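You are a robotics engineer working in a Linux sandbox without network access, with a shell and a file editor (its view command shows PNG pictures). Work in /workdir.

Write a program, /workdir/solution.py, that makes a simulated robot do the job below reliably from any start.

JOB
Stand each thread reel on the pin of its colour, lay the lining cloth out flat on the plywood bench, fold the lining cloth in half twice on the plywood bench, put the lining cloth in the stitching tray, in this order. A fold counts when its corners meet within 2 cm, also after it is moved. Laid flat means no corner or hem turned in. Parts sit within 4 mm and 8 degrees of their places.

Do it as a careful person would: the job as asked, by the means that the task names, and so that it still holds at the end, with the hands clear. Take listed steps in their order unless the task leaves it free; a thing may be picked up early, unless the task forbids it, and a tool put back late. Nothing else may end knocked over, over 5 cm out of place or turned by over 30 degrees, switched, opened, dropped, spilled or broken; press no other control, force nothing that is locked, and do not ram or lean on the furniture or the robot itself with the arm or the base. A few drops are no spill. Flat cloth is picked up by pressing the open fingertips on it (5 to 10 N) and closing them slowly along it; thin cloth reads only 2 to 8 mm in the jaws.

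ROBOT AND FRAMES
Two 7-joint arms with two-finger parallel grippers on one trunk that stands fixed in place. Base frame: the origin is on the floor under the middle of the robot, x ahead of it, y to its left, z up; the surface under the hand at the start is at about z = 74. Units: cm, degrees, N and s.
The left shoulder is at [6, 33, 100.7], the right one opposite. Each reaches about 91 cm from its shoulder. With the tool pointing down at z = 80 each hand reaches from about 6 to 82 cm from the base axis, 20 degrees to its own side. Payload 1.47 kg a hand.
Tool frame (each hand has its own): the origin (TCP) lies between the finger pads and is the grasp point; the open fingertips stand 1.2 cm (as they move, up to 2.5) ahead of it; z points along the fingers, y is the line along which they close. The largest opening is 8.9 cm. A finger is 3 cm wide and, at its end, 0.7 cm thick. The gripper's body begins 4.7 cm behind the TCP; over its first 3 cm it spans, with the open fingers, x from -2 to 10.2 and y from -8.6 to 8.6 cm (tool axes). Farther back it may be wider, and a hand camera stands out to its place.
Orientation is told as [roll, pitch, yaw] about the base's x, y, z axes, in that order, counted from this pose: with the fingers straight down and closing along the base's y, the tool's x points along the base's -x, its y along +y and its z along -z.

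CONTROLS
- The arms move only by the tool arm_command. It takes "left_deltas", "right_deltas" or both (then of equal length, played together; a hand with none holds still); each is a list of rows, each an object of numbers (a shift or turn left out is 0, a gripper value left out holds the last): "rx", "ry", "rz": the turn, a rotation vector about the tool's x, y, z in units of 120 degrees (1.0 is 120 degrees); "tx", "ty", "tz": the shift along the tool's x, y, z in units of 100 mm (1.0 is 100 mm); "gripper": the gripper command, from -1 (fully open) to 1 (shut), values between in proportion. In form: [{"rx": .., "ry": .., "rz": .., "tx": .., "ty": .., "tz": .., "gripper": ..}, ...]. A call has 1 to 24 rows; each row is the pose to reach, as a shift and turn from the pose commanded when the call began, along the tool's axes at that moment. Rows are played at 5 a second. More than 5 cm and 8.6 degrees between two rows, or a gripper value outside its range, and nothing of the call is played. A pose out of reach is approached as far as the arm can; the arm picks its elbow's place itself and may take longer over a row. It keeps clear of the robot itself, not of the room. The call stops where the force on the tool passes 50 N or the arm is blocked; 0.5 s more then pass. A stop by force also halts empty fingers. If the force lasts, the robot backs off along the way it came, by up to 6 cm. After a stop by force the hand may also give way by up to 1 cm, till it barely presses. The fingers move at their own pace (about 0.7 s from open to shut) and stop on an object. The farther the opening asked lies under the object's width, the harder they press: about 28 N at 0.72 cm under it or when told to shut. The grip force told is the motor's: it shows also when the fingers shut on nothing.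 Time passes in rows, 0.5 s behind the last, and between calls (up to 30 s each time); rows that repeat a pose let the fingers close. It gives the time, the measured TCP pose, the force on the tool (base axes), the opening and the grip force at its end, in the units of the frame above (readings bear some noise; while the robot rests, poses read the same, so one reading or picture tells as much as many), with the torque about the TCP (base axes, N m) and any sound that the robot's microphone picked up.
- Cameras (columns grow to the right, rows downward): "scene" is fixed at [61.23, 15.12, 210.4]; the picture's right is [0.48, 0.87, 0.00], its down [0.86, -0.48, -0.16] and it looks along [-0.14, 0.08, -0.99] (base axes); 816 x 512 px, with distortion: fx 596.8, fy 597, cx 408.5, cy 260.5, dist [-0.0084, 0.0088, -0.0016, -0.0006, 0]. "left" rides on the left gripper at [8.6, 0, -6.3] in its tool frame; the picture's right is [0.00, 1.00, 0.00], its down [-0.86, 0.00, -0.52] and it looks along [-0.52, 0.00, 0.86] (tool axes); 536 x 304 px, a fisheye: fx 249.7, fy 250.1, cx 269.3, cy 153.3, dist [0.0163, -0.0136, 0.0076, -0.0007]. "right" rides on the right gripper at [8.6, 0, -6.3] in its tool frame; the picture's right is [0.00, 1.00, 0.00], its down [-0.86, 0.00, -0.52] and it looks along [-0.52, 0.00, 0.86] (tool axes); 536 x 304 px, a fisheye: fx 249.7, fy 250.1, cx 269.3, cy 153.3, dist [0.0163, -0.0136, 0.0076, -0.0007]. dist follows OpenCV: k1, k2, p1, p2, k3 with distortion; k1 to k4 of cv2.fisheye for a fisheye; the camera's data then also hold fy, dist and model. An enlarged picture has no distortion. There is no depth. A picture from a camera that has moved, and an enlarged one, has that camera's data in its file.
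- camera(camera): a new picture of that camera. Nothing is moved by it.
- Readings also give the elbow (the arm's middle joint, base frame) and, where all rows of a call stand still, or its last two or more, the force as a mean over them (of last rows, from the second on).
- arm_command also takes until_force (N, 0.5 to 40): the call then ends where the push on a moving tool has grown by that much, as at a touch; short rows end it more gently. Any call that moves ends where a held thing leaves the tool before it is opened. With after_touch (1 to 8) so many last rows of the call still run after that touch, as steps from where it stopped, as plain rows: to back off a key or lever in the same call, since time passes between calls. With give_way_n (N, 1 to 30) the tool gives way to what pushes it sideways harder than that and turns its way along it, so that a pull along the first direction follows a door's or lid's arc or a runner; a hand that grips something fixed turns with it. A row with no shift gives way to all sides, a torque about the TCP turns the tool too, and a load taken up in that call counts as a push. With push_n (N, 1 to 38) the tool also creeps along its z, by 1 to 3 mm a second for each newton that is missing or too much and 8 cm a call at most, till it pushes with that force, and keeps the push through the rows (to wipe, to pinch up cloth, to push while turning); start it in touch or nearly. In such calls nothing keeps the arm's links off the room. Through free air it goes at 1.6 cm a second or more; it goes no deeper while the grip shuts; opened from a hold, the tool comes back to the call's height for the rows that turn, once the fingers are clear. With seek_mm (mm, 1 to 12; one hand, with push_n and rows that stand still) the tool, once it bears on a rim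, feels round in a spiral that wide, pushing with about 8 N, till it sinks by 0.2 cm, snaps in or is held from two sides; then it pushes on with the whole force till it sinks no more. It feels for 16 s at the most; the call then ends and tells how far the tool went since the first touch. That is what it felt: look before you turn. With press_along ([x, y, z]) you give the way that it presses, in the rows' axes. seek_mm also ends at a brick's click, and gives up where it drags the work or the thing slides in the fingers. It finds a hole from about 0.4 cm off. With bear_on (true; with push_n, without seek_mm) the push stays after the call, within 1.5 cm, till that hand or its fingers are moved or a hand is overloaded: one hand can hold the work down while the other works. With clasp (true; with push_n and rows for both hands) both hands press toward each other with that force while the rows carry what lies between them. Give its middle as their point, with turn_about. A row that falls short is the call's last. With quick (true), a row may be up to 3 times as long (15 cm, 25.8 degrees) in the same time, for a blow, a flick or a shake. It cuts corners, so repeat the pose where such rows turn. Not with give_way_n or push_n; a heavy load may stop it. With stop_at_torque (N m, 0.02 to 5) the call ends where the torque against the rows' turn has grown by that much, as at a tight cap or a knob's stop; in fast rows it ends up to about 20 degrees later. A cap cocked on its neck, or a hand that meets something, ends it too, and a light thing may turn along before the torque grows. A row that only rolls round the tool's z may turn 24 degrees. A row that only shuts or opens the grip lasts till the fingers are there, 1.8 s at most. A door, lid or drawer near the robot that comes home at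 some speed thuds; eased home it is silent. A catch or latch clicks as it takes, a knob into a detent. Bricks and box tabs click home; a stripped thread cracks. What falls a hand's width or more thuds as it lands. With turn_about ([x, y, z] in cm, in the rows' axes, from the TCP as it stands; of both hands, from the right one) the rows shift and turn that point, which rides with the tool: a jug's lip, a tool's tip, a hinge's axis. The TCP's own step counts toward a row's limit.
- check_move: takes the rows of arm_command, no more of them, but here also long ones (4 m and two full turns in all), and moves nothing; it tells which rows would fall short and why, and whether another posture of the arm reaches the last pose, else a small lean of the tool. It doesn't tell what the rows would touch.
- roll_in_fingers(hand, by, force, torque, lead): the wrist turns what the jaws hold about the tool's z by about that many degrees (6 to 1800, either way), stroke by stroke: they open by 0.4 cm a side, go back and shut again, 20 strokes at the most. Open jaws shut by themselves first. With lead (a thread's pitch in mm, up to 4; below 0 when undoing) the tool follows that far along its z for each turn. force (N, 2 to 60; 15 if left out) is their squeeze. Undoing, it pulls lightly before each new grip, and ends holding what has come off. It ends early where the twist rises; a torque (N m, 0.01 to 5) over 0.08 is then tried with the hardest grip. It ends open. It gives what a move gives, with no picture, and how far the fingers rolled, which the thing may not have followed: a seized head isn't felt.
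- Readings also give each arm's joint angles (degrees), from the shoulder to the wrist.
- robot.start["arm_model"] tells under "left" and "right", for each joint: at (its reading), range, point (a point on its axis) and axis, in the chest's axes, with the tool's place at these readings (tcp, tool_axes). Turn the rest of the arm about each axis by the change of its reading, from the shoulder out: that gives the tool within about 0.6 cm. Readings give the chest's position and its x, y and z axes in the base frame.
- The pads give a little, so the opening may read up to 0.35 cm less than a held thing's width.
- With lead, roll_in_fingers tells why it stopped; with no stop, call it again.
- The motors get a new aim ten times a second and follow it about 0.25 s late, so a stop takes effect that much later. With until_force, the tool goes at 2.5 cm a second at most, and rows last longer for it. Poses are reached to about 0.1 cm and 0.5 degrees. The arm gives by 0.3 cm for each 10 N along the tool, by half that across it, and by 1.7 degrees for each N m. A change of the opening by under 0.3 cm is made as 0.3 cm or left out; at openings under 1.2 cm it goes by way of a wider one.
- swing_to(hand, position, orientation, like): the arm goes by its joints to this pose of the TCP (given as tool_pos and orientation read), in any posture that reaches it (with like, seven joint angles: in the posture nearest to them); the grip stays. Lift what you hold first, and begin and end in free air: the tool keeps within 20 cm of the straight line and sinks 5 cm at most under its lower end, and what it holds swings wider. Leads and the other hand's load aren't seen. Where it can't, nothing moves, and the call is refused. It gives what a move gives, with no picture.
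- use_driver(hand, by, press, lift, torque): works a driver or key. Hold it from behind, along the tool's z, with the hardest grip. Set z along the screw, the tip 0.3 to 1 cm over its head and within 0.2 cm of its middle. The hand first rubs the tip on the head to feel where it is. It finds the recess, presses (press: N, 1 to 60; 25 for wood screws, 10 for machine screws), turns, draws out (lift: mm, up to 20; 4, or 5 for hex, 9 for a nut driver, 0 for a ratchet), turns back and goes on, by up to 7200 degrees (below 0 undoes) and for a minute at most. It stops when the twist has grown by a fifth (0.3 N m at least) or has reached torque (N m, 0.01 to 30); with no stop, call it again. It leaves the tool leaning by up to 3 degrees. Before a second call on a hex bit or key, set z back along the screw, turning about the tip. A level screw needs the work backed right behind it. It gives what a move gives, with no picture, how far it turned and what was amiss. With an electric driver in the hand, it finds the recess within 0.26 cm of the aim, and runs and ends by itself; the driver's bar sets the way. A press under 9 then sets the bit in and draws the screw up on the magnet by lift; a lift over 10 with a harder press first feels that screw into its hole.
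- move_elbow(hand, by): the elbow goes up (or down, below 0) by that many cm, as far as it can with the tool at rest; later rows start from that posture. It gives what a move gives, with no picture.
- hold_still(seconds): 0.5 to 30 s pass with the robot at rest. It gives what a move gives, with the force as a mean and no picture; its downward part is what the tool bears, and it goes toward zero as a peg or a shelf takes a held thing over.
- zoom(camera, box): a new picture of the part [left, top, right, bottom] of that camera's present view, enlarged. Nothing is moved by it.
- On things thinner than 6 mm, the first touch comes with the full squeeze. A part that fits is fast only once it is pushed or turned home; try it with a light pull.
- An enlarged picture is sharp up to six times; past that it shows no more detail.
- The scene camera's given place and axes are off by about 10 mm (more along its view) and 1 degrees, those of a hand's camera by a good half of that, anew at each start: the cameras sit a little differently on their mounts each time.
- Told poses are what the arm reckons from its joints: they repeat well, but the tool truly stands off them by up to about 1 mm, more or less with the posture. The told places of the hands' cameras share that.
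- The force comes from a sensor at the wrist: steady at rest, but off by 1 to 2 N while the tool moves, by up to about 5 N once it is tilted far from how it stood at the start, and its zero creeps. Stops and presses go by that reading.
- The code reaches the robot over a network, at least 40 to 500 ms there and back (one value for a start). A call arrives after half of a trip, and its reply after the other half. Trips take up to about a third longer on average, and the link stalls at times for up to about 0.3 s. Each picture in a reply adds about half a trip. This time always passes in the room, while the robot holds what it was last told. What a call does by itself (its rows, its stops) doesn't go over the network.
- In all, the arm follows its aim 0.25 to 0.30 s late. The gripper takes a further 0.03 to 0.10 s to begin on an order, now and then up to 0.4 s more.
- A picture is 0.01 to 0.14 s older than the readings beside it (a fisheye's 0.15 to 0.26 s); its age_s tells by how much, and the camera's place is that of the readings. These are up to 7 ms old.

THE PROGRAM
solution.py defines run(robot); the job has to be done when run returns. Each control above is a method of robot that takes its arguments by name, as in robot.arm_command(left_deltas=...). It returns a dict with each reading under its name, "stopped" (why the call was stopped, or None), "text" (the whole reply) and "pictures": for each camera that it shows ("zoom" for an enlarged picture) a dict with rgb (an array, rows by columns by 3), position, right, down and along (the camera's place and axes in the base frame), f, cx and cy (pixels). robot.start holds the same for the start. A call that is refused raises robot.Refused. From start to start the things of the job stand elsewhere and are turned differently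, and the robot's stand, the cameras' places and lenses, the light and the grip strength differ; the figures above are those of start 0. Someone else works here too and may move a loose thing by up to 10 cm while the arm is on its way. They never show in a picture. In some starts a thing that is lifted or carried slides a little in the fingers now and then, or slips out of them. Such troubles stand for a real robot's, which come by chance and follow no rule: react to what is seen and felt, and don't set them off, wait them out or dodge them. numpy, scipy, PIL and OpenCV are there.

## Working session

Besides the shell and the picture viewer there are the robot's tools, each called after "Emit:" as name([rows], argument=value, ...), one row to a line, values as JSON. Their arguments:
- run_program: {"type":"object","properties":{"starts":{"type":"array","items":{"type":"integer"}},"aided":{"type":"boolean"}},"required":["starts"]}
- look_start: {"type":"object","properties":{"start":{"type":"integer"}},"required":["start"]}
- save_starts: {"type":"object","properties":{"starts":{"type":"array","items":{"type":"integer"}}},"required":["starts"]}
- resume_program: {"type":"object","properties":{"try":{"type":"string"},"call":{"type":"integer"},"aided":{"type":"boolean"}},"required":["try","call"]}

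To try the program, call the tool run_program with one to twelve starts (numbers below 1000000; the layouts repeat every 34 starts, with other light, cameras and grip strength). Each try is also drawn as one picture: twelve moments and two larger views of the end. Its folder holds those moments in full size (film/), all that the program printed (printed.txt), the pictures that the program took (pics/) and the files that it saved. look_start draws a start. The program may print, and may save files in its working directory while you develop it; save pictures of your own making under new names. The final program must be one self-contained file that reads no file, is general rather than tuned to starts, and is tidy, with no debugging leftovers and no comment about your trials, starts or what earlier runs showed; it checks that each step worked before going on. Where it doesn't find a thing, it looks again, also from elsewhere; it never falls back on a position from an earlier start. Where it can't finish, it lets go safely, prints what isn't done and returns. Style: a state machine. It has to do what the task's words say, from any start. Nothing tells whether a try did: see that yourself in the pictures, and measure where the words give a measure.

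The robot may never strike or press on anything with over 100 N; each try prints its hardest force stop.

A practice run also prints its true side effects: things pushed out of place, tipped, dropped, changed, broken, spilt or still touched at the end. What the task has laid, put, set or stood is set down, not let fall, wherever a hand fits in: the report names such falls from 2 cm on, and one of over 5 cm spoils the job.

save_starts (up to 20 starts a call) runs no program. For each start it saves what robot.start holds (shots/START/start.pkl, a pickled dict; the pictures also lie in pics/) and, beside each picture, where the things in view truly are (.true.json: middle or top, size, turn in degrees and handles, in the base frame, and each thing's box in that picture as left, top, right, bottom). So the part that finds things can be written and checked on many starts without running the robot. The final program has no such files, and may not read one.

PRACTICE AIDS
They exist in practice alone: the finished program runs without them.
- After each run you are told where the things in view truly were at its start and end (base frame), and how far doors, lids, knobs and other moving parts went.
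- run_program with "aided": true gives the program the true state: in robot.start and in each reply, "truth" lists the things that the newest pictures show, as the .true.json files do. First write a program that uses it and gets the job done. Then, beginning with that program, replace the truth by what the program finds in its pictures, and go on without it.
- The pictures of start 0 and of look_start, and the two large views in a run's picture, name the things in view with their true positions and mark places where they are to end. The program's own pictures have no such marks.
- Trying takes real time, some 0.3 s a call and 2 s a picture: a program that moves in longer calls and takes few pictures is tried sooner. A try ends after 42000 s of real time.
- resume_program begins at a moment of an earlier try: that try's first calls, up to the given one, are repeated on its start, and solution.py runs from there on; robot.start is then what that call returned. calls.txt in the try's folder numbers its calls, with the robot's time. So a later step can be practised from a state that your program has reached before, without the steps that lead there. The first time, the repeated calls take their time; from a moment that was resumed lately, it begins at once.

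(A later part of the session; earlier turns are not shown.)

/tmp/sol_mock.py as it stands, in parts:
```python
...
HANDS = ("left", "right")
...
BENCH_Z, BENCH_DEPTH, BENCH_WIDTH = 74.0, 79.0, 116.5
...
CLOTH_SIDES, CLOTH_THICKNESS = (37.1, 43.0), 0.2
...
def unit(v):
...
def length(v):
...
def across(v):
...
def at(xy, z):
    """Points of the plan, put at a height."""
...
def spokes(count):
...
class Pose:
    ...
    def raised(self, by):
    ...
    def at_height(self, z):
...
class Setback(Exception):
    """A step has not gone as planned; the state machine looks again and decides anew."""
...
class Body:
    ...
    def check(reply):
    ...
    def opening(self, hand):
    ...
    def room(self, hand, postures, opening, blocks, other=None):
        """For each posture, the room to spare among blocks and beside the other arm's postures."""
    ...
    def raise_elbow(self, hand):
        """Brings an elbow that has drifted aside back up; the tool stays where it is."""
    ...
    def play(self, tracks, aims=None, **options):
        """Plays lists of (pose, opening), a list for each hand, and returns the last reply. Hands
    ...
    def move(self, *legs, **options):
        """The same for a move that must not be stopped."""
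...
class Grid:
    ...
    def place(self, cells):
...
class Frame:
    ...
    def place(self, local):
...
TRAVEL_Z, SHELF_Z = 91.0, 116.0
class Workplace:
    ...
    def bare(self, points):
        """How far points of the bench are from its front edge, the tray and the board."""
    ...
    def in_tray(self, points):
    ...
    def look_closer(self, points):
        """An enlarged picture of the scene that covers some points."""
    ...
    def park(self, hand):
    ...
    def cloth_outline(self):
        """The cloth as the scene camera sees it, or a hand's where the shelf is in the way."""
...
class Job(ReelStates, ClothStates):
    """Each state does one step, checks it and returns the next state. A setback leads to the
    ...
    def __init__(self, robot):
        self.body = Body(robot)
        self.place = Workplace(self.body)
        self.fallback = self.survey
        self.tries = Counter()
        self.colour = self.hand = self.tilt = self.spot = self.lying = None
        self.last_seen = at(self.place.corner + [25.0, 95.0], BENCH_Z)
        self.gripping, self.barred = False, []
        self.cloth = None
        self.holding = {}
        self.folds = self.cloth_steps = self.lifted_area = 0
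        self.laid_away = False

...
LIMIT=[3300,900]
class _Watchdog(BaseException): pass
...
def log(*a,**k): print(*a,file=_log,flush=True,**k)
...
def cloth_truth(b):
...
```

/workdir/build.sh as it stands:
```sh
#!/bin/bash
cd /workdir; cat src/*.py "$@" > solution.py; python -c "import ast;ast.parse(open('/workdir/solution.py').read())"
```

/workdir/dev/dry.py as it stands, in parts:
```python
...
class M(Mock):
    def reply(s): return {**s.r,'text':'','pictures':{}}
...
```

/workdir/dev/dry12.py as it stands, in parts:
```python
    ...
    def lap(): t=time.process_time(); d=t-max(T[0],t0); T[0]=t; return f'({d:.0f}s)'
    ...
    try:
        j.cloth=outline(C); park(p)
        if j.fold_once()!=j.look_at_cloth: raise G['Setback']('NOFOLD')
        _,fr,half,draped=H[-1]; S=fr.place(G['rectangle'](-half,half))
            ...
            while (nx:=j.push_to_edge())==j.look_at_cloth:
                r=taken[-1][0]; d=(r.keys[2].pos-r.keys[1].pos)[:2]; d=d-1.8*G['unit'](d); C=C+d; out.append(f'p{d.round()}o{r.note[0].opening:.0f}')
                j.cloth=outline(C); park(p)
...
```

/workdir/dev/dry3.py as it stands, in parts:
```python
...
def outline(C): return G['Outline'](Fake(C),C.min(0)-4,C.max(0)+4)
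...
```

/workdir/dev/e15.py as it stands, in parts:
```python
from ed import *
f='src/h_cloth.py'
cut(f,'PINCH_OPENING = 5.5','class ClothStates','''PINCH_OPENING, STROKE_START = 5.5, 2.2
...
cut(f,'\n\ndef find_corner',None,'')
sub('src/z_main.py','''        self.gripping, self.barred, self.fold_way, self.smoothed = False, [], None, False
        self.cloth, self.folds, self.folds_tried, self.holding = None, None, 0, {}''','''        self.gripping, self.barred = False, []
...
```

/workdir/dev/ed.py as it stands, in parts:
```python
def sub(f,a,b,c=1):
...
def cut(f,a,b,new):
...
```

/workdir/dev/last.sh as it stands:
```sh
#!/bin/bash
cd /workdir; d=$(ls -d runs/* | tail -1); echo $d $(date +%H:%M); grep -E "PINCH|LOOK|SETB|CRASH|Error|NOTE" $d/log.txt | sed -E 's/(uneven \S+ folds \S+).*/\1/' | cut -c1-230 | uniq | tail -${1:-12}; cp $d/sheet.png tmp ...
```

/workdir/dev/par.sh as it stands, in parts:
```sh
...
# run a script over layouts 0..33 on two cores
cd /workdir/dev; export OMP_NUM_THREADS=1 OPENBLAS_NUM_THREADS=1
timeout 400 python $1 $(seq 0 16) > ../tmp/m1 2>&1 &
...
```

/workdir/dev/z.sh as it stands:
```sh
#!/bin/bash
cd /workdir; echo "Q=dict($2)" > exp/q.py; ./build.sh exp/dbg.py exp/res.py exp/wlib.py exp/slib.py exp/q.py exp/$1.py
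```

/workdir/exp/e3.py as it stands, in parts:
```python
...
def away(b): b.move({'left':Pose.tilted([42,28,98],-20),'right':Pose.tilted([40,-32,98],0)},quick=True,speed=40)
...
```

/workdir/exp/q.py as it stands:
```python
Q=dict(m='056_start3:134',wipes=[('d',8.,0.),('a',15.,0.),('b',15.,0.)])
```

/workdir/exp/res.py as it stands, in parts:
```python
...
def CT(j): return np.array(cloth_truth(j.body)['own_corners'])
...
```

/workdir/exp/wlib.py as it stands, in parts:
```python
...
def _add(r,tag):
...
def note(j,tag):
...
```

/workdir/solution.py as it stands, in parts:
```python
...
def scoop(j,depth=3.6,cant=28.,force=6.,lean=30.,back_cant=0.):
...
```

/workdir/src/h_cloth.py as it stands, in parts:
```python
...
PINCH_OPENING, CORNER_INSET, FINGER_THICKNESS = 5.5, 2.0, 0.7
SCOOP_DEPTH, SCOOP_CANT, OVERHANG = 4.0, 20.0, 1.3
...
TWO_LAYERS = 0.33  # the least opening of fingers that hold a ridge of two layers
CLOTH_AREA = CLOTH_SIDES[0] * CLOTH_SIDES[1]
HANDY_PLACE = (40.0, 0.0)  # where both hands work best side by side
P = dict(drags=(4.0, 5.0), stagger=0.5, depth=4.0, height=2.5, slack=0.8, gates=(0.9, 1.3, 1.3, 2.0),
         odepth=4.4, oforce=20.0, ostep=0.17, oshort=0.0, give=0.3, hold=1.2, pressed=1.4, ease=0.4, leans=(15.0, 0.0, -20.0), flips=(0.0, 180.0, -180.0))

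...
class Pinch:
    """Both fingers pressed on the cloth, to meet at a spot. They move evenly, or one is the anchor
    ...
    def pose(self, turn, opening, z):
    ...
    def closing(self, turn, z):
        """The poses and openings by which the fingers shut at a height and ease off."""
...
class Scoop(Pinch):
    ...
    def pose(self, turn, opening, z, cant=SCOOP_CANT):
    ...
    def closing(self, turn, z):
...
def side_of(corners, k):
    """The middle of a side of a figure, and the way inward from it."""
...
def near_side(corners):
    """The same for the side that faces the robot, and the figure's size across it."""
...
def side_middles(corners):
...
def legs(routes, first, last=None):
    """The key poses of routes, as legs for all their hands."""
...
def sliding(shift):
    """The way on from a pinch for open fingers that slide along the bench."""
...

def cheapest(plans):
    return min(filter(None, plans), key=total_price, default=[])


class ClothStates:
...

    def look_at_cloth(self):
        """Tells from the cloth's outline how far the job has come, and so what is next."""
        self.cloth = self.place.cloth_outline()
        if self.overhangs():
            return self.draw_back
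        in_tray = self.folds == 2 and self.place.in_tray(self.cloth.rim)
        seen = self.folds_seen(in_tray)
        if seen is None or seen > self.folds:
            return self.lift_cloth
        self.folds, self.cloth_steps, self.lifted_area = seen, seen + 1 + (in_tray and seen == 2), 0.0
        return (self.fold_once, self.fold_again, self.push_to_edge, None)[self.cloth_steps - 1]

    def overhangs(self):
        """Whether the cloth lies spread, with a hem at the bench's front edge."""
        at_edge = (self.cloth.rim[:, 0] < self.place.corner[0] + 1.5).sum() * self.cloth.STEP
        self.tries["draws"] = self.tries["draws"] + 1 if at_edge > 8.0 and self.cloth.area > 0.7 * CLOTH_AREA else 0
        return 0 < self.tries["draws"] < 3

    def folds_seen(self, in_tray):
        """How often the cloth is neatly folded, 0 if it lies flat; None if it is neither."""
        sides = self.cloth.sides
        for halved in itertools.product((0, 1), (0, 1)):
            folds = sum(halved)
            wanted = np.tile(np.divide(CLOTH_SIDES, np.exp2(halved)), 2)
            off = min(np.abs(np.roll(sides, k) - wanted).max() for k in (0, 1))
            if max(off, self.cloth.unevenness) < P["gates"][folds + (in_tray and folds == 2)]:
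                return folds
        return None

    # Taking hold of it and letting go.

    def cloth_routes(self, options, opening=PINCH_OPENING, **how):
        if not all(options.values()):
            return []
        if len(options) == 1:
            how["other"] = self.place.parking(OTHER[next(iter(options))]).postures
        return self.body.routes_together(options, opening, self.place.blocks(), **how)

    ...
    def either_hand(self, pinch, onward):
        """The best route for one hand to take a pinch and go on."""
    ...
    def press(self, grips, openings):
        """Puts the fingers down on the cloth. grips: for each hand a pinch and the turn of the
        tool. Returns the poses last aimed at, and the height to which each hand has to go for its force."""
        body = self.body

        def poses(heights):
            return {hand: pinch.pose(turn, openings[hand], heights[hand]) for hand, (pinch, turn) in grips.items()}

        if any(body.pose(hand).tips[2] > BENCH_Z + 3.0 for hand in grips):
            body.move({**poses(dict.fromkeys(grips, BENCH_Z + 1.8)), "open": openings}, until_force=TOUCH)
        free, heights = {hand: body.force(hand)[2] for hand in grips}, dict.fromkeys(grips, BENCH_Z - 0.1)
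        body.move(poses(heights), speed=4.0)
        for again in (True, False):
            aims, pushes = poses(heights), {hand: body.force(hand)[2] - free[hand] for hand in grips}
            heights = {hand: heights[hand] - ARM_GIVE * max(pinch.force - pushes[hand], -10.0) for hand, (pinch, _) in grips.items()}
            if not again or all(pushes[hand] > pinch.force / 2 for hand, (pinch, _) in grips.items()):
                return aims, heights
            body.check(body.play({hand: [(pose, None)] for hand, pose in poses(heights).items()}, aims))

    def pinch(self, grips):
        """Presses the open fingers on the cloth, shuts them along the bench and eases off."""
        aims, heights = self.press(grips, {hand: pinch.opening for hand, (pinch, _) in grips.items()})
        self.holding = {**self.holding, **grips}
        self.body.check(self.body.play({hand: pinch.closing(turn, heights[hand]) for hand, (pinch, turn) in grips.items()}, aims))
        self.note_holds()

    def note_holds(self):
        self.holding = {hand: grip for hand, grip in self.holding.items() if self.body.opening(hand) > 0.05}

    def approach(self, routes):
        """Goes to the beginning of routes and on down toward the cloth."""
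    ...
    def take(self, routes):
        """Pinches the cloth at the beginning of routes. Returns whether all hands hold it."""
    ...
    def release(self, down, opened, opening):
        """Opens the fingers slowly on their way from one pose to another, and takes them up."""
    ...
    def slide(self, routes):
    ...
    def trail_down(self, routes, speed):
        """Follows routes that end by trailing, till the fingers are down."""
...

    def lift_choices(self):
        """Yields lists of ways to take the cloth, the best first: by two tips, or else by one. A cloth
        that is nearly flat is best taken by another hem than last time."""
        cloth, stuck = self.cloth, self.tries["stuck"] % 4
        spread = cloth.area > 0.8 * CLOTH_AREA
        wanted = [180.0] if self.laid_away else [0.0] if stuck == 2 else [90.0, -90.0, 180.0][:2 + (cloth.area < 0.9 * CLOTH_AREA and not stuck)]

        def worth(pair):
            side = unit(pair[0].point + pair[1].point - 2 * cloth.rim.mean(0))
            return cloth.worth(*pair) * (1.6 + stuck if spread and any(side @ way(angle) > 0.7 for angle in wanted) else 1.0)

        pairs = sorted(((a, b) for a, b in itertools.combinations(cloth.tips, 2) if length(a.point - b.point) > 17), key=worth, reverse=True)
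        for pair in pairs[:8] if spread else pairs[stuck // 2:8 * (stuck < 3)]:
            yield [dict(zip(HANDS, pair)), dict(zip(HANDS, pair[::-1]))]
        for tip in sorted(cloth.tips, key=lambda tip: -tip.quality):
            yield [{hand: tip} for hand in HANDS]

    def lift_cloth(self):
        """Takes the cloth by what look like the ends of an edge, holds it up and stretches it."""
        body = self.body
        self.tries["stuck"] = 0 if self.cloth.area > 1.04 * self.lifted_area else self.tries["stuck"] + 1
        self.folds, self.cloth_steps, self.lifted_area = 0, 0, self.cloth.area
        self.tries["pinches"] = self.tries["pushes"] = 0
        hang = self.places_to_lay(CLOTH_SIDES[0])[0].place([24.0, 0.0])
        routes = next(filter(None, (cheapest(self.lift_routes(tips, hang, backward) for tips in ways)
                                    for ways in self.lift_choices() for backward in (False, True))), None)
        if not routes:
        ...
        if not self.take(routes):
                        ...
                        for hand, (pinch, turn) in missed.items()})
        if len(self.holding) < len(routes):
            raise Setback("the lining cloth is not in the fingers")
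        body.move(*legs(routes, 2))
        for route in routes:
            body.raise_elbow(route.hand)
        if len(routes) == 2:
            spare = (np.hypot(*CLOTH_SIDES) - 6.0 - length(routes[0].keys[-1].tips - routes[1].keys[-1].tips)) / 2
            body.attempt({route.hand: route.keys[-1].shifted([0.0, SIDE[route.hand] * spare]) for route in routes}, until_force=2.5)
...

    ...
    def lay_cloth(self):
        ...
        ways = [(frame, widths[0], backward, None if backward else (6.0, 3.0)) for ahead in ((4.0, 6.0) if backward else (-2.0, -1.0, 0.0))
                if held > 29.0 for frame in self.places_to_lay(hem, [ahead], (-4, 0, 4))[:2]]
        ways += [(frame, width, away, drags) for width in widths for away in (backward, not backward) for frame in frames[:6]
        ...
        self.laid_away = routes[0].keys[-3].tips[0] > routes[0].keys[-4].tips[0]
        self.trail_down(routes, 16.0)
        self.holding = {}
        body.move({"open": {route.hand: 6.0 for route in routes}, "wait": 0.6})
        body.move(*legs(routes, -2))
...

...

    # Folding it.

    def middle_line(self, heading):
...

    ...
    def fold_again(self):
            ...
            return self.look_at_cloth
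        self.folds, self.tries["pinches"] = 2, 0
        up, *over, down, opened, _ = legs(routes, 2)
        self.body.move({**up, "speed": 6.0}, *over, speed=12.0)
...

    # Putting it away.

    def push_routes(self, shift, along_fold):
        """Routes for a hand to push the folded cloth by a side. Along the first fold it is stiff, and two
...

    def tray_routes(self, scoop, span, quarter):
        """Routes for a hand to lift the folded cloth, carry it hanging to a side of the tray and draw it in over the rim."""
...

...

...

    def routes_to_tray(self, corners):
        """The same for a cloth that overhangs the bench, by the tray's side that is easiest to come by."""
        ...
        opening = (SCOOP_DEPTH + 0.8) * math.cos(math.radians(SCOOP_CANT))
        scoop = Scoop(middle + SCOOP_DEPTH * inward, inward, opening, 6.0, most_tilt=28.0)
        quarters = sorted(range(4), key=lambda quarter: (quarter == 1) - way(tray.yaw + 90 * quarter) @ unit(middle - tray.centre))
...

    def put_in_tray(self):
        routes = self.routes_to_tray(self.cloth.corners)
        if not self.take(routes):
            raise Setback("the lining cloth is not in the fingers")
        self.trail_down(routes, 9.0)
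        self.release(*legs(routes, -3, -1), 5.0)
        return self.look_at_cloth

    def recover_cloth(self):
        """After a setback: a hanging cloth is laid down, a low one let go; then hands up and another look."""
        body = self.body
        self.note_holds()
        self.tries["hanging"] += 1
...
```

View /workdir/tmp/a.png

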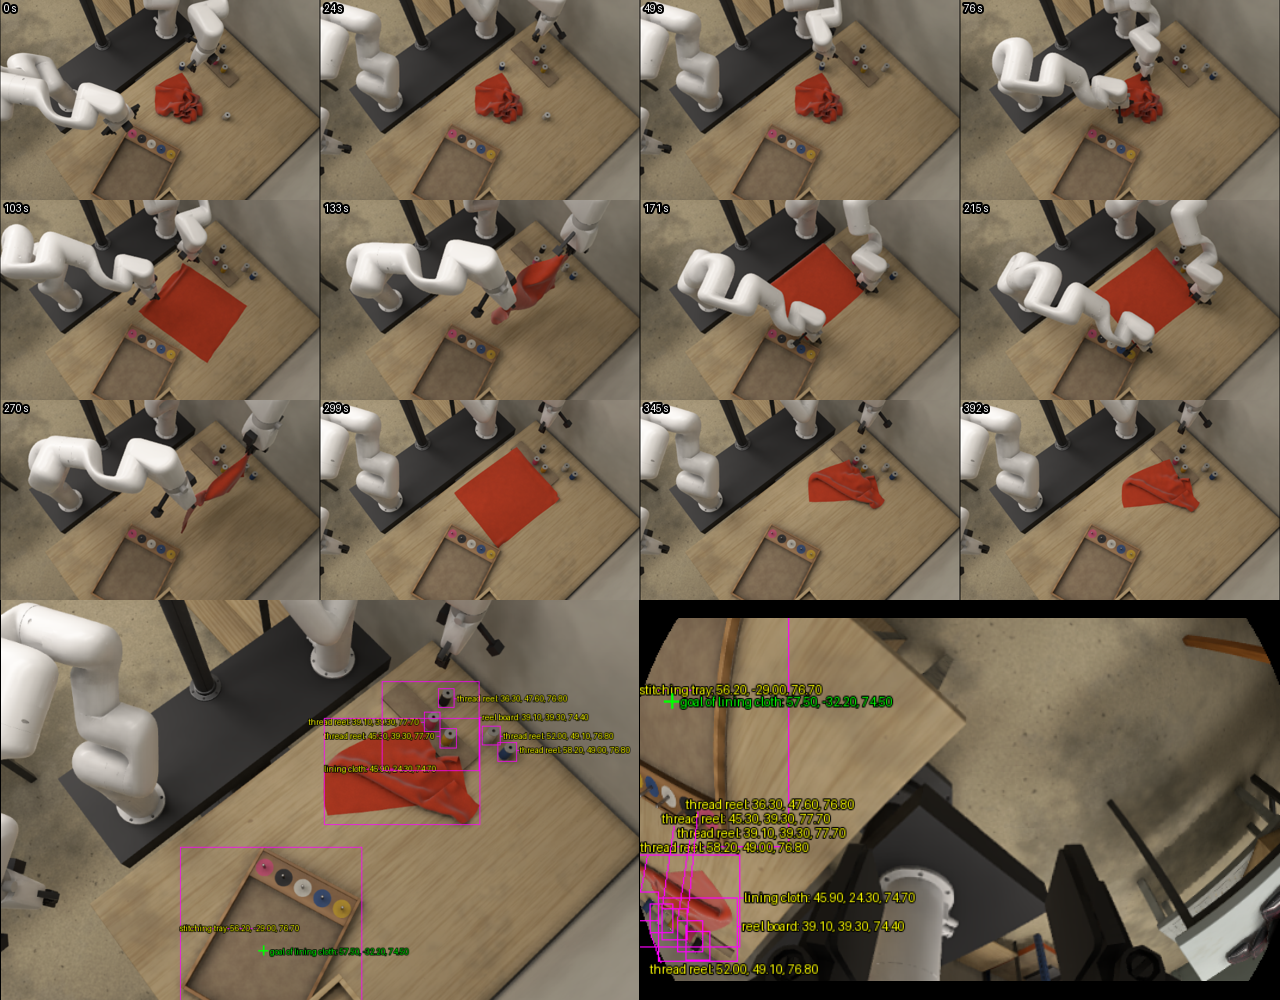

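```bash
cd /workdir; cat > exp/v7.py <<'E'
def corner_snap(j,c,tag):
    _add(j.place.look_closer(at(c+8*spokes(8),74.)).picture['rgb'],tag)
def status(j,c,tag):
    j.cloth=o=j.place.cloth_outline(); C=o.corners; k=length(C-c).argmin(); T=CT(j); t=T[length(T[:,:2]-c).argmin()]
    log('NOTE',tag,f'blunt {length(o.rim-C[k]).min():.1f} u{o.unevenness:.1f}',o.sides,'true off',t-at(C[k],74.1),cloth_truth(j.body)['top_z']); corner_snap(j,c,tag); return C,k
def experiment(name,j):
    b=j.body; j.cloth=o=j.place.cloth_outline(); C=o.corners
    c=C[np.argmax(C.sum(1))]
    C,k=status(j,c,'before')
    for spots,F,wait in Q['presses']:
        a,d=unit(C[k-1]-C[k]),unit(C[k-3]-C[k]); sweep=unit(a+d)
        pinch=Pinch(C[k]+spots[0]*sweep,sweep,0.,F,most_tilt=7.)
        R=j.either_hand(pinch,lambda *_:[(0.,[])]); r,=R; h=r.hand; turn=r.note[1]; j.approach(R)
        aims,heights=j.press({h:r.note},{h:0.}); t=[]; z=heights[h]
        for s in spots:
            p=replace(pinch,spot=C[k]+s*sweep)
            t+=[(p.pose(turn,0.,y),None) for y in [BENCH_Z+2.,BENCH_Z+.5]*bool(t)+[z]*wait+[BENCH_Z+.5,BENCH_Z+2.]]
        b.play({h:t},aims); b.move({h:b.pose(h).at_height(TRAVEL_Z)})
        C,k=status(j,c,f'press {F}')
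E
dev/z.sh v7 "m='056_start3:134',presses=[((5.,3.5,2.),10.,3),((5.,3.7,2.4,1.2),30.,8)]"
```

```text
(no output)
```

Emit:
resume_program(try="056_start3", call=134, aided=true)

```text
start 3: the program ran to its end; ended at 331 s after 31 calls; force stops 1, the hardest at 72 N; side effects: none; picture: runs/073_start3/film.png
truly, at the start (base frame, cm): stitching tray middle [56.2, -29.0, 76.7], turned 22.0 degrees; thread reel middle [29.5, 23.7, 76.8], turned 135.0 degrees; thread reel middle [64.6, 22.4, 76.8], turned -96.0 degrees; thread reel middle [39.1, 39.3, 77.7], turned -90.0 degrees; thread reel middle [45.3, 39.3, 77.7], turned -90.0 degrees; thread reel middle [36.3, 47.6, 76.8], turned -124.0 degrees; lining cloth middle [44.7, 10.7, 76.1], its own corners [[48.8, 16.4, 74.1], [55.4, 6.2, 74.1], [41.4, 0.8, 74.4], [31.6, 22.2, 74.1]], 30% lying open; plywood bench top [59.5, 0.7, 74.0], turned -90.0 degrees; stitching tray top [57.5, -32.2, 74.5], turned 22.0 degrees; reel board middle [39.1, 39.3, 74.4], turned -90.0 degrees
truly, at the end (base frame, cm): stitching tray middle [56.2, -29.0, 76.7], turned 22.0 degrees; thread reel middle [58.2, 49.0, 76.8], turned 39.0 degrees; thread reel middle [52.0, 49.1, 76.8], turned -66.0 degrees; thread reel middle [39.1, 39.3, 77.7], turned -90.0 degrees; thread reel middle [45.3, 39.3, 77.7], turned -90.0 degrees; thread reel middle [36.3, 47.6, 76.8], turned -124.0 degrees; lining cloth middle [43.2, 15.8, 74.1], its own corners [[60.9, -6.5, 74.1], [23.9, -4.9, 74.1], [25.8, 38.6, 75.0], [62.7, 35.9, 74.5]], 99% lying open; plywood bench top [59.5, 0.7, 74.0], turned -90.0 degrees; stitching tray top [57.5, -32.2, 74.5], turned 22.0 degrees; reel board middle [39.1, 39.3, 74.4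], turned -90.0 degrees
```

```bash
cd /workdir; dev/last.sh 30
```

```text
runs/073_start3 23:00
NOTE before blunt 1.0 u1.0 [37.02 42.84 37.43 43.82] true off [-0.29 -0.71  0.7 ] 75.5
NOTE press 10.0 blunt 0.5 u0.5 [36.96 42.81 37.56 43.82] true off [-0.   -0.36  0.4 ] 75.4
NOTE press 30.0 blunt 0.4 u0.4 [36.94 42.74 37.62 43.82] true off [-0.03 -0.27  0.4 ] 75.4
```

View /workdir/tmp/a.png

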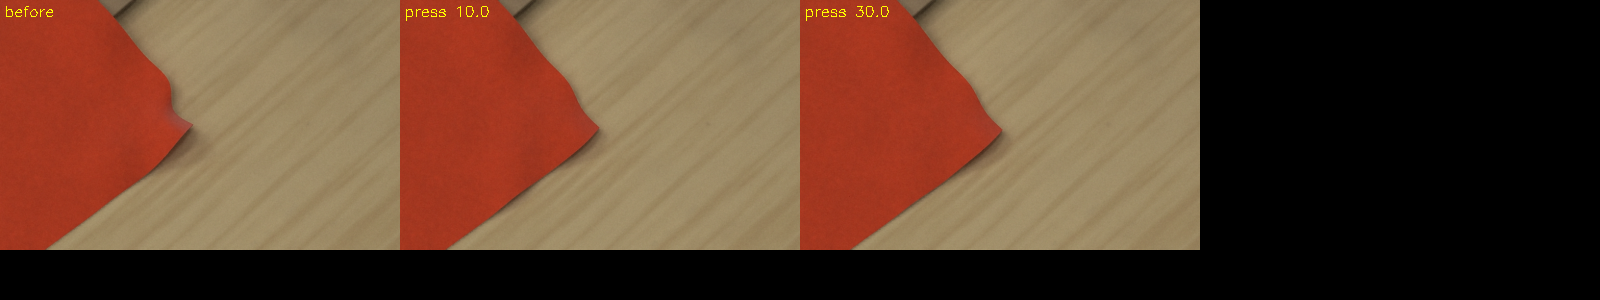

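```bash
cd /workdir; mkdir -p old/src_073; cp src/* old/src_073/; cat > /tmp/e.py <<'E'
import sys; sys.path.insert(0,'/workdir/dev')
from ed import *
f='src/h_cloth.py'
cut(f,'    def look_at_cloth(self):','    # Taking hold of it','''    def look_at_cloth(self):
        """Tells from the cloth's outline how far the job has come, and so what is next."""
        self.cloth = self.place.cloth_outline()
        if self.overhangs():
            return self.draw_back
        if self.touch_up and self.misfit(self.folds) < 2.0:
            state, self.touch_up = self.touch_up, None
            return state
        stored = self.folds == 2 and self.place.in_tray(self.cloth.rim)
        folds = min(range(self.folds + 1), key=self.misfit)
        on_bench = folds or self.place.bare(self.cloth.rim).min() > -0.5 - self.tries["stuck"]
        if not on_bench or self.misfit(folds) > P["gates"][folds + stored]:
            return self.lift_cloth
        self.folds, self.cloth_steps, self.lifted_area = folds, folds + 1 + stored, 0.0
        return (self.fold_once, self.fold_again, self.push_to_edge, None)[folds + stored]

    def overhangs(self):
        """Whether the cloth lies spread, with a hem at the bench's front edge."""
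        at_edge = (self.cloth.rim[:, 0] < self.place.corner[0] + 1.5).sum() * self.cloth.STEP
        self.tries["draws"] = self.tries["draws"] + 1 if at_edge > 8.0 and self.cloth.area > 0.7 * CLOTH_AREA else 0
        return 0 < self.tries["draws"] < 3

    def misfit(self, folds):
        """How far the outline is from that of a cloth that lies flat or is neatly folded so often."""
        shapes = [np.tile(np.divide(CLOTH_SIDES, parts), 2) for parts in itertools.product((1, 2), (1, 2)) if np.prod(parts) == 2 ** folds]
        off = min(np.abs(np.roll(self.cloth.sides, k) - shape).max() for shape in shapes for k in (0, 1))
        return max(off, self.cloth.unevenness)

''')
cut(f,'''        self.body.check(self.body.play({hand: pinch.closing(turn''','''    def note_holds''','''        reply = self.body.play({hand: pinch.closing(turn, heights[hand]) for hand, (pinch, turn) in grips.items()}, aims)
        if reply["stopped"]:
            self.body.move({hand: self.body.pose(hand).raised(0.4) for hand in grips}, {"open": dict.fromkeys(grips, 0.0), "wait": 0.8})
        self.note_holds()

''')
cut(f,'    def lift_choices(self):','    def lift_cloth','''    def lift_choices(self, spread):
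        """Yields lists of ways to take the cloth, the best first: by two tips, or else by one. A cloth
        that is spread is best taken by another hem than last time."""
        cloth, stuck = self.cloth, self.tries["stuck"] % 4
        near, far = (2.0, 0.0) if self.laid_away else (1.0 * (cloth.area < 0.9 * CLOTH_AREA and not stuck), 2.0 * (stuck == 2))

        def worth(pair):
            side = unit(pair[0].point + pair[1].point - 2 * cloth.rim.mean(0))
            return cloth.worth(*pair) * (1.0 + spread * (0.6 + stuck) * (1.0 if abs(side[0]) < 0.7 else far if side[0] > 0 else near))

        tips = [tip for tip in cloth.tips if tip.point[0] > self.place.corner[0] + 2.0] or cloth.tips
        pairs = sorted(((a, b) for a, b in itertools.combinations(tips, 2) if length(a.point - b.point) > 17), key=worth, reverse=True)
        for pair in pairs[:8] if spread else pairs[stuck // 2:8 * (stuck < 3)]:
            yield [dict(zip(HANDS, pair)), dict(zip(HANDS, pair[::-1]))]
        for tip in sorted(tips, key=lambda tip: -tip.quality):
            yield [{hand: tip} for hand in HANDS]

''')
sub(f,'''        body = self.body
        self.tries["stuck"] = 0''','''        body, spread = self.body, self.cloth.area > 0.8 * CLOTH_AREA
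        self.tries["stuck"] = 0''')
sub(f,'for ways in self.lift_choices() for','for ways in self.lift_choices(spread) for')
sub(f,'''        if len(self.holding) < len(routes):
            raise Setback("the lining cloth is not in the fingers")
        body.move(*legs(routes, 2))
        for route in routes:
            body.raise_elbow(route.hand)
        if len(routes) == 2:
''','''        if len(self.holding) < (len(routes) if spread else 1):
            raise Setback("the lining cloth is not in the fingers")
        body.move(*legs(routes, 2))
        for route in routes:
            body.raise_elbow(route.hand)
        if len(self.holding) == 2:
''')
sub(f,'''                if held > 29.0 for frame''','''                if held > 29.0 and (backward or self.lifted_area > 0.6 * CLOTH_AREA) for frame''')
sub(f,'''        self.trail_down(routes, 16.0)
        self.holding = {}
''','''        self.trail_down(routes, 16.0)
        self.holding, self.touch_up = {}, self.pat_corners
''')
sub(f,'''    # Folding it.
''','''    def pat_corners(self):
        """A pinch leaves creases that make a corner stand up; light pats with shut fingers take them out."""
        corners = self.cloth.corners
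        for k in np.argsort(corners[:, 1]):
            ways = unit(corners[[k - 1, k - 3]] - corners[k])
            pats = [Pinch(corners[k] + np.dot(inset, ways), unit(ways.sum(0)), 0.0, 7.0, most_tilt=28.0) for inset in PATS]
            for route in self.either_hand(pats[0], patting(pats)):
                hand, turn = route.hand, route.note[1]
                self.approach([route])
                aims, heights = self.press({hand: route.note}, {hand: 0.0})
                down = [BENCH_Z + 2.0, BENCH_Z + 0.6, BENCH_Z + 0.1, heights[hand], heights[hand], BENCH_Z + 0.6, BENCH_Z + 2.0]
                track = [(pat.pose(turn, 0.0, z), None) for pat in pats for z in down]
                self.body.check(self.body.play({hand: track[4:]}, aims))
                self.body.move(*legs([route], -1))
        return self.look_at_cloth

    # Folding it.
''')
sub(f,'''def cheapest(plans):''','''def patting(pats):
    """The same for fingers that touch down at several spots."""
    def onward(hand, _, turn):
        poses = [pat.pose(turn, 0.0, BENCH_Z) for pat in pats]
        yield 0.0, [*poses, poses[-1].at_height(TRAVEL_Z)]

    return onward


def cheapest(plans):''')
sub(f,'''HANDY_PLACE =''','''PATS = ((3.6, 3.6), (1.3, 4.2), (4.2, 1.3), (2.4, 2.4), (1.3, 1.3))  # from the two hems of a corner
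HANDY_PLACE =''')
sub(f,'''        self.folds, self.tries["pinches"] = 2, 0
''','''        self.folds, self.tries["pinches"], self.toward_fold = 2, 0, -route.note[0].sweep
        self.touch_up = self.square_up
''')
cut(f,'    # Putting it away.','    def tray_routes','''    def push_routes(self, shift, along_fold=True):
        """Routes for a hand to push the folded cloth by a side. Along the first fold it is stiff, and two
        fingers push, apart if there is room. Across it one finger pushes, and the other keeps it from arching up."""
        corners, gap = self.cloth.corners, 0.5 + self.cloth.unevenness
        side, inward = side_of(corners, int(np.argmin(side_middles(corners) @ shift)))
        pushers = [Pinch(side - (gap + 1.5) * inward, across(inward), 8.0, 4.0, most_tilt=16.0),
                   Pinch(side - (gap + FINGER_THICKNESS) * inward, inward, 0.0, 4.0, most_tilt=16.0)]
        if not along_fold:
            pushers = [Pinch(side + (8.4 - gap) * inward, inward, 8.4, 4.0, True, P["hold"], 16.0)]
        return next(filter(None, (self.either_hand(pusher, sliding((length(shift) + gap) * inward)) for pusher in pushers)), [])

    def square_up(self):
        """A push on the loose ends brings them into line."""
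        routes = self.push_routes(3.0 * self.toward_fold)
        if routes:
            self.slide(routes)
        return self.look_at_cloth

    # Putting it away.

    def push_to_edge(self):
        """Pushes the folded cloth till a little of it overhangs the bench's front edge; sideways
        first, if no hand could take it from there to the tray. Part of a push only dents it."""
        cloth, place = self.cloth, self.place
        middle, inward, _ = near_side(cloth.corners)
        short = (middle[0] - place.corner[0] + OVERHANG) / inward[0]
        ahead = -short * inward * (short > OVERHANG - 0.4)
        self.tries["pushes"] += 1
        for most_tilt, by in itertools.product((7.0, 28.0), sorted(range(-24, 25, 4), key=abs)):
            aside = by * across(inward)
            lane = cloth.rim[::8, None] + [aside / 2, aside, aside + ahead / 2, aside + ahead]
            is_free = place.bare(np.maximum(lane, place.corner + [1.0, 0.0])).min() > -0.5
            self.routes = is_free and self.routes_to_tray(cloth.corners + aside + ahead, most_tilt)
            if self.routes:
                break
        if not self.routes or self.tries["pushes"] > 8:
            return self.lift_cloth
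        if not by and not ahead.any():
            return self.put_in_tray
        dent = 1.5 + 0.4 * self.tries["pushes"]
        routes = self.push_routes(aside + 1.5 * unit(aside)) if by else self.push_routes(ahead - dent * inward, False)
        if not routes:
            return self.lift_cloth
        self.slide(routes)
        return self.look_at_cloth

''')
sub(f,"def routes_to_tray(self, corners):","def routes_to_tray(self, corners, most_tilt):")
sub(f,"opening, 6.0, most_tilt=28.0)","opening, 6.0, most_tilt=most_tilt)")
cut(f,'    def put_in_tray(self):','    def recover_cloth','''    def put_in_tray(self):
        """The opening tells whether the fingers have all four layers; if not, they leave them where they were."""
        route, = routes = self.routes
        hand, (scoop, turn) = route.hand, route.note
        if self.take(routes) and FOUR_LAYERS[0] < self.body.opening(hand) < FOUR_LAYERS[1]:
            self.trail_down(routes, 9.0)
            self.release(*legs(routes, -3, -1), 5.0)
        else:
            self.release({hand: self.body.pose(hand)}, {hand: scoop.pose(turn, 5.0, BENCH_Z + 0.6, 0.0)}, 5.0)
        return self.look_at_cloth

''')
sub(f,"CLOTH_AREA =","FOUR_LAYERS = (0.24, 0.75)  # the opening of fingers that hold four layers by their faces\nCLOTH_AREA =")
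sub(f,"oshort=0.0","oshort=0.5")
sub('src/z_main.py',"        self.cloth = None\n","        self.cloth = self.touch_up = self.toward_fold = self.routes = None\n")
E
python /tmp/e.py; cat > exp/x12.py <<'E'

LIMIT[:]=[2600,3000]
_look=Job.look_at_cloth
def _look2(self):
    n=_look(self); log('  MISFIT',*[f'{self.misfit(k):.2f}' for k in range(3)],f'bare {self.place.bare(self.cloth.rim).min():.1f}')
    if n is None: log('DONE'); raise _Watchdog()
    return n
_look2.__name__='look_at_cloth'
Job.look_at_cloth=_look2
P['gates']=(1.0,1.4,1.5,2.0)
MOST_SECONDS=9000
E
python - <<'E'
import sys; sys.path.insert(0,'/workdir/dev')
from ed import *
sub('dev/dry12.py',"d=d-1.8*G['unit'](d)","d=d-(2.0 if abs(d[1])>abs(d[0]) else 2.4)*G['unit'](d)")
sub('dev/dry12.py',"            j.cloth=outline(C); park(p)\n            while","            j.cloth=outline(C); park(p); n0=len(taken); j.square_up(); out.append('sq'+(f'{taken[-1][0].note[0].opening:.0f}' if len(taken)>n0 else 'NONE')); C=C+2*j.toward_fold; j.cloth=outline(C); park(p)\n            while")
sub('dev/dry12.py',"        j.cloth=outline(C); park(p)\n        if j.fold_once","        j.cloth=outline(C); park(p); ap=j.approach; A=[]; j.approach=lambda r:(A.append(r),ap(r))[1]; j.pat_corners(); out.append('pat'+''.join(r[0].hand[0] for r in A)+lap()); park(p)\n        if j.fold_once")
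E
./build.sh exp/dbg.py; cp solution.py /tmp/sol_mock.py; SOL=/tmp/sol_mock.py dev/par.sh dry12.py 2>&1 | cut -c1-330
```

```text
Traceback (most recent call last):
  File "/workdir/dev/dry12.py", line 24, in <module>
    j.cloth=outline(C); park(p); n0=len(taken); j.square_up(); out.append('sq'+(f'{taken[-1][0].note[0].opening:.0f}' if len(taken)>n0 else 'NONE')); C=C+2*j.toward_fold; j.cloth=outline(C); park(p)
                                                ~~~~~~~~~~~^^
  File "solution.py", line 2284, in square_up
    routes = self.push_routes(3.0 * self.toward_fold)
                              ~~~~^~~~~~~~~~~~~~~~~~
TypeError: unsupported operand type(s) for *: 'float' and 'NoneType'
Traceback (most recent call last):
  File "/workdir/dev/dry12.py", line 24, in <module>
    j.cloth=outline(C); park(p); n0=len(taken); j.square_up(); out.append('sq'+(f'{taken[-1][0].note[0].opening:.0f}' if len(taken)>n0 else 'NONE')); C=C+2*j.toward_fold; j.cloth=outline(C); park(p)
                                                ~~~~~~~~~~~^^
  File "solution.py", line 2284, in square_up
    routes = self.push_routes(3.0 * self.toward_fold)
                              ~~~~^~~~~~~~~~~~~~~~~~
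TypeError: unsupported operand type(s) for *: 'float' and 'NoneType'
```

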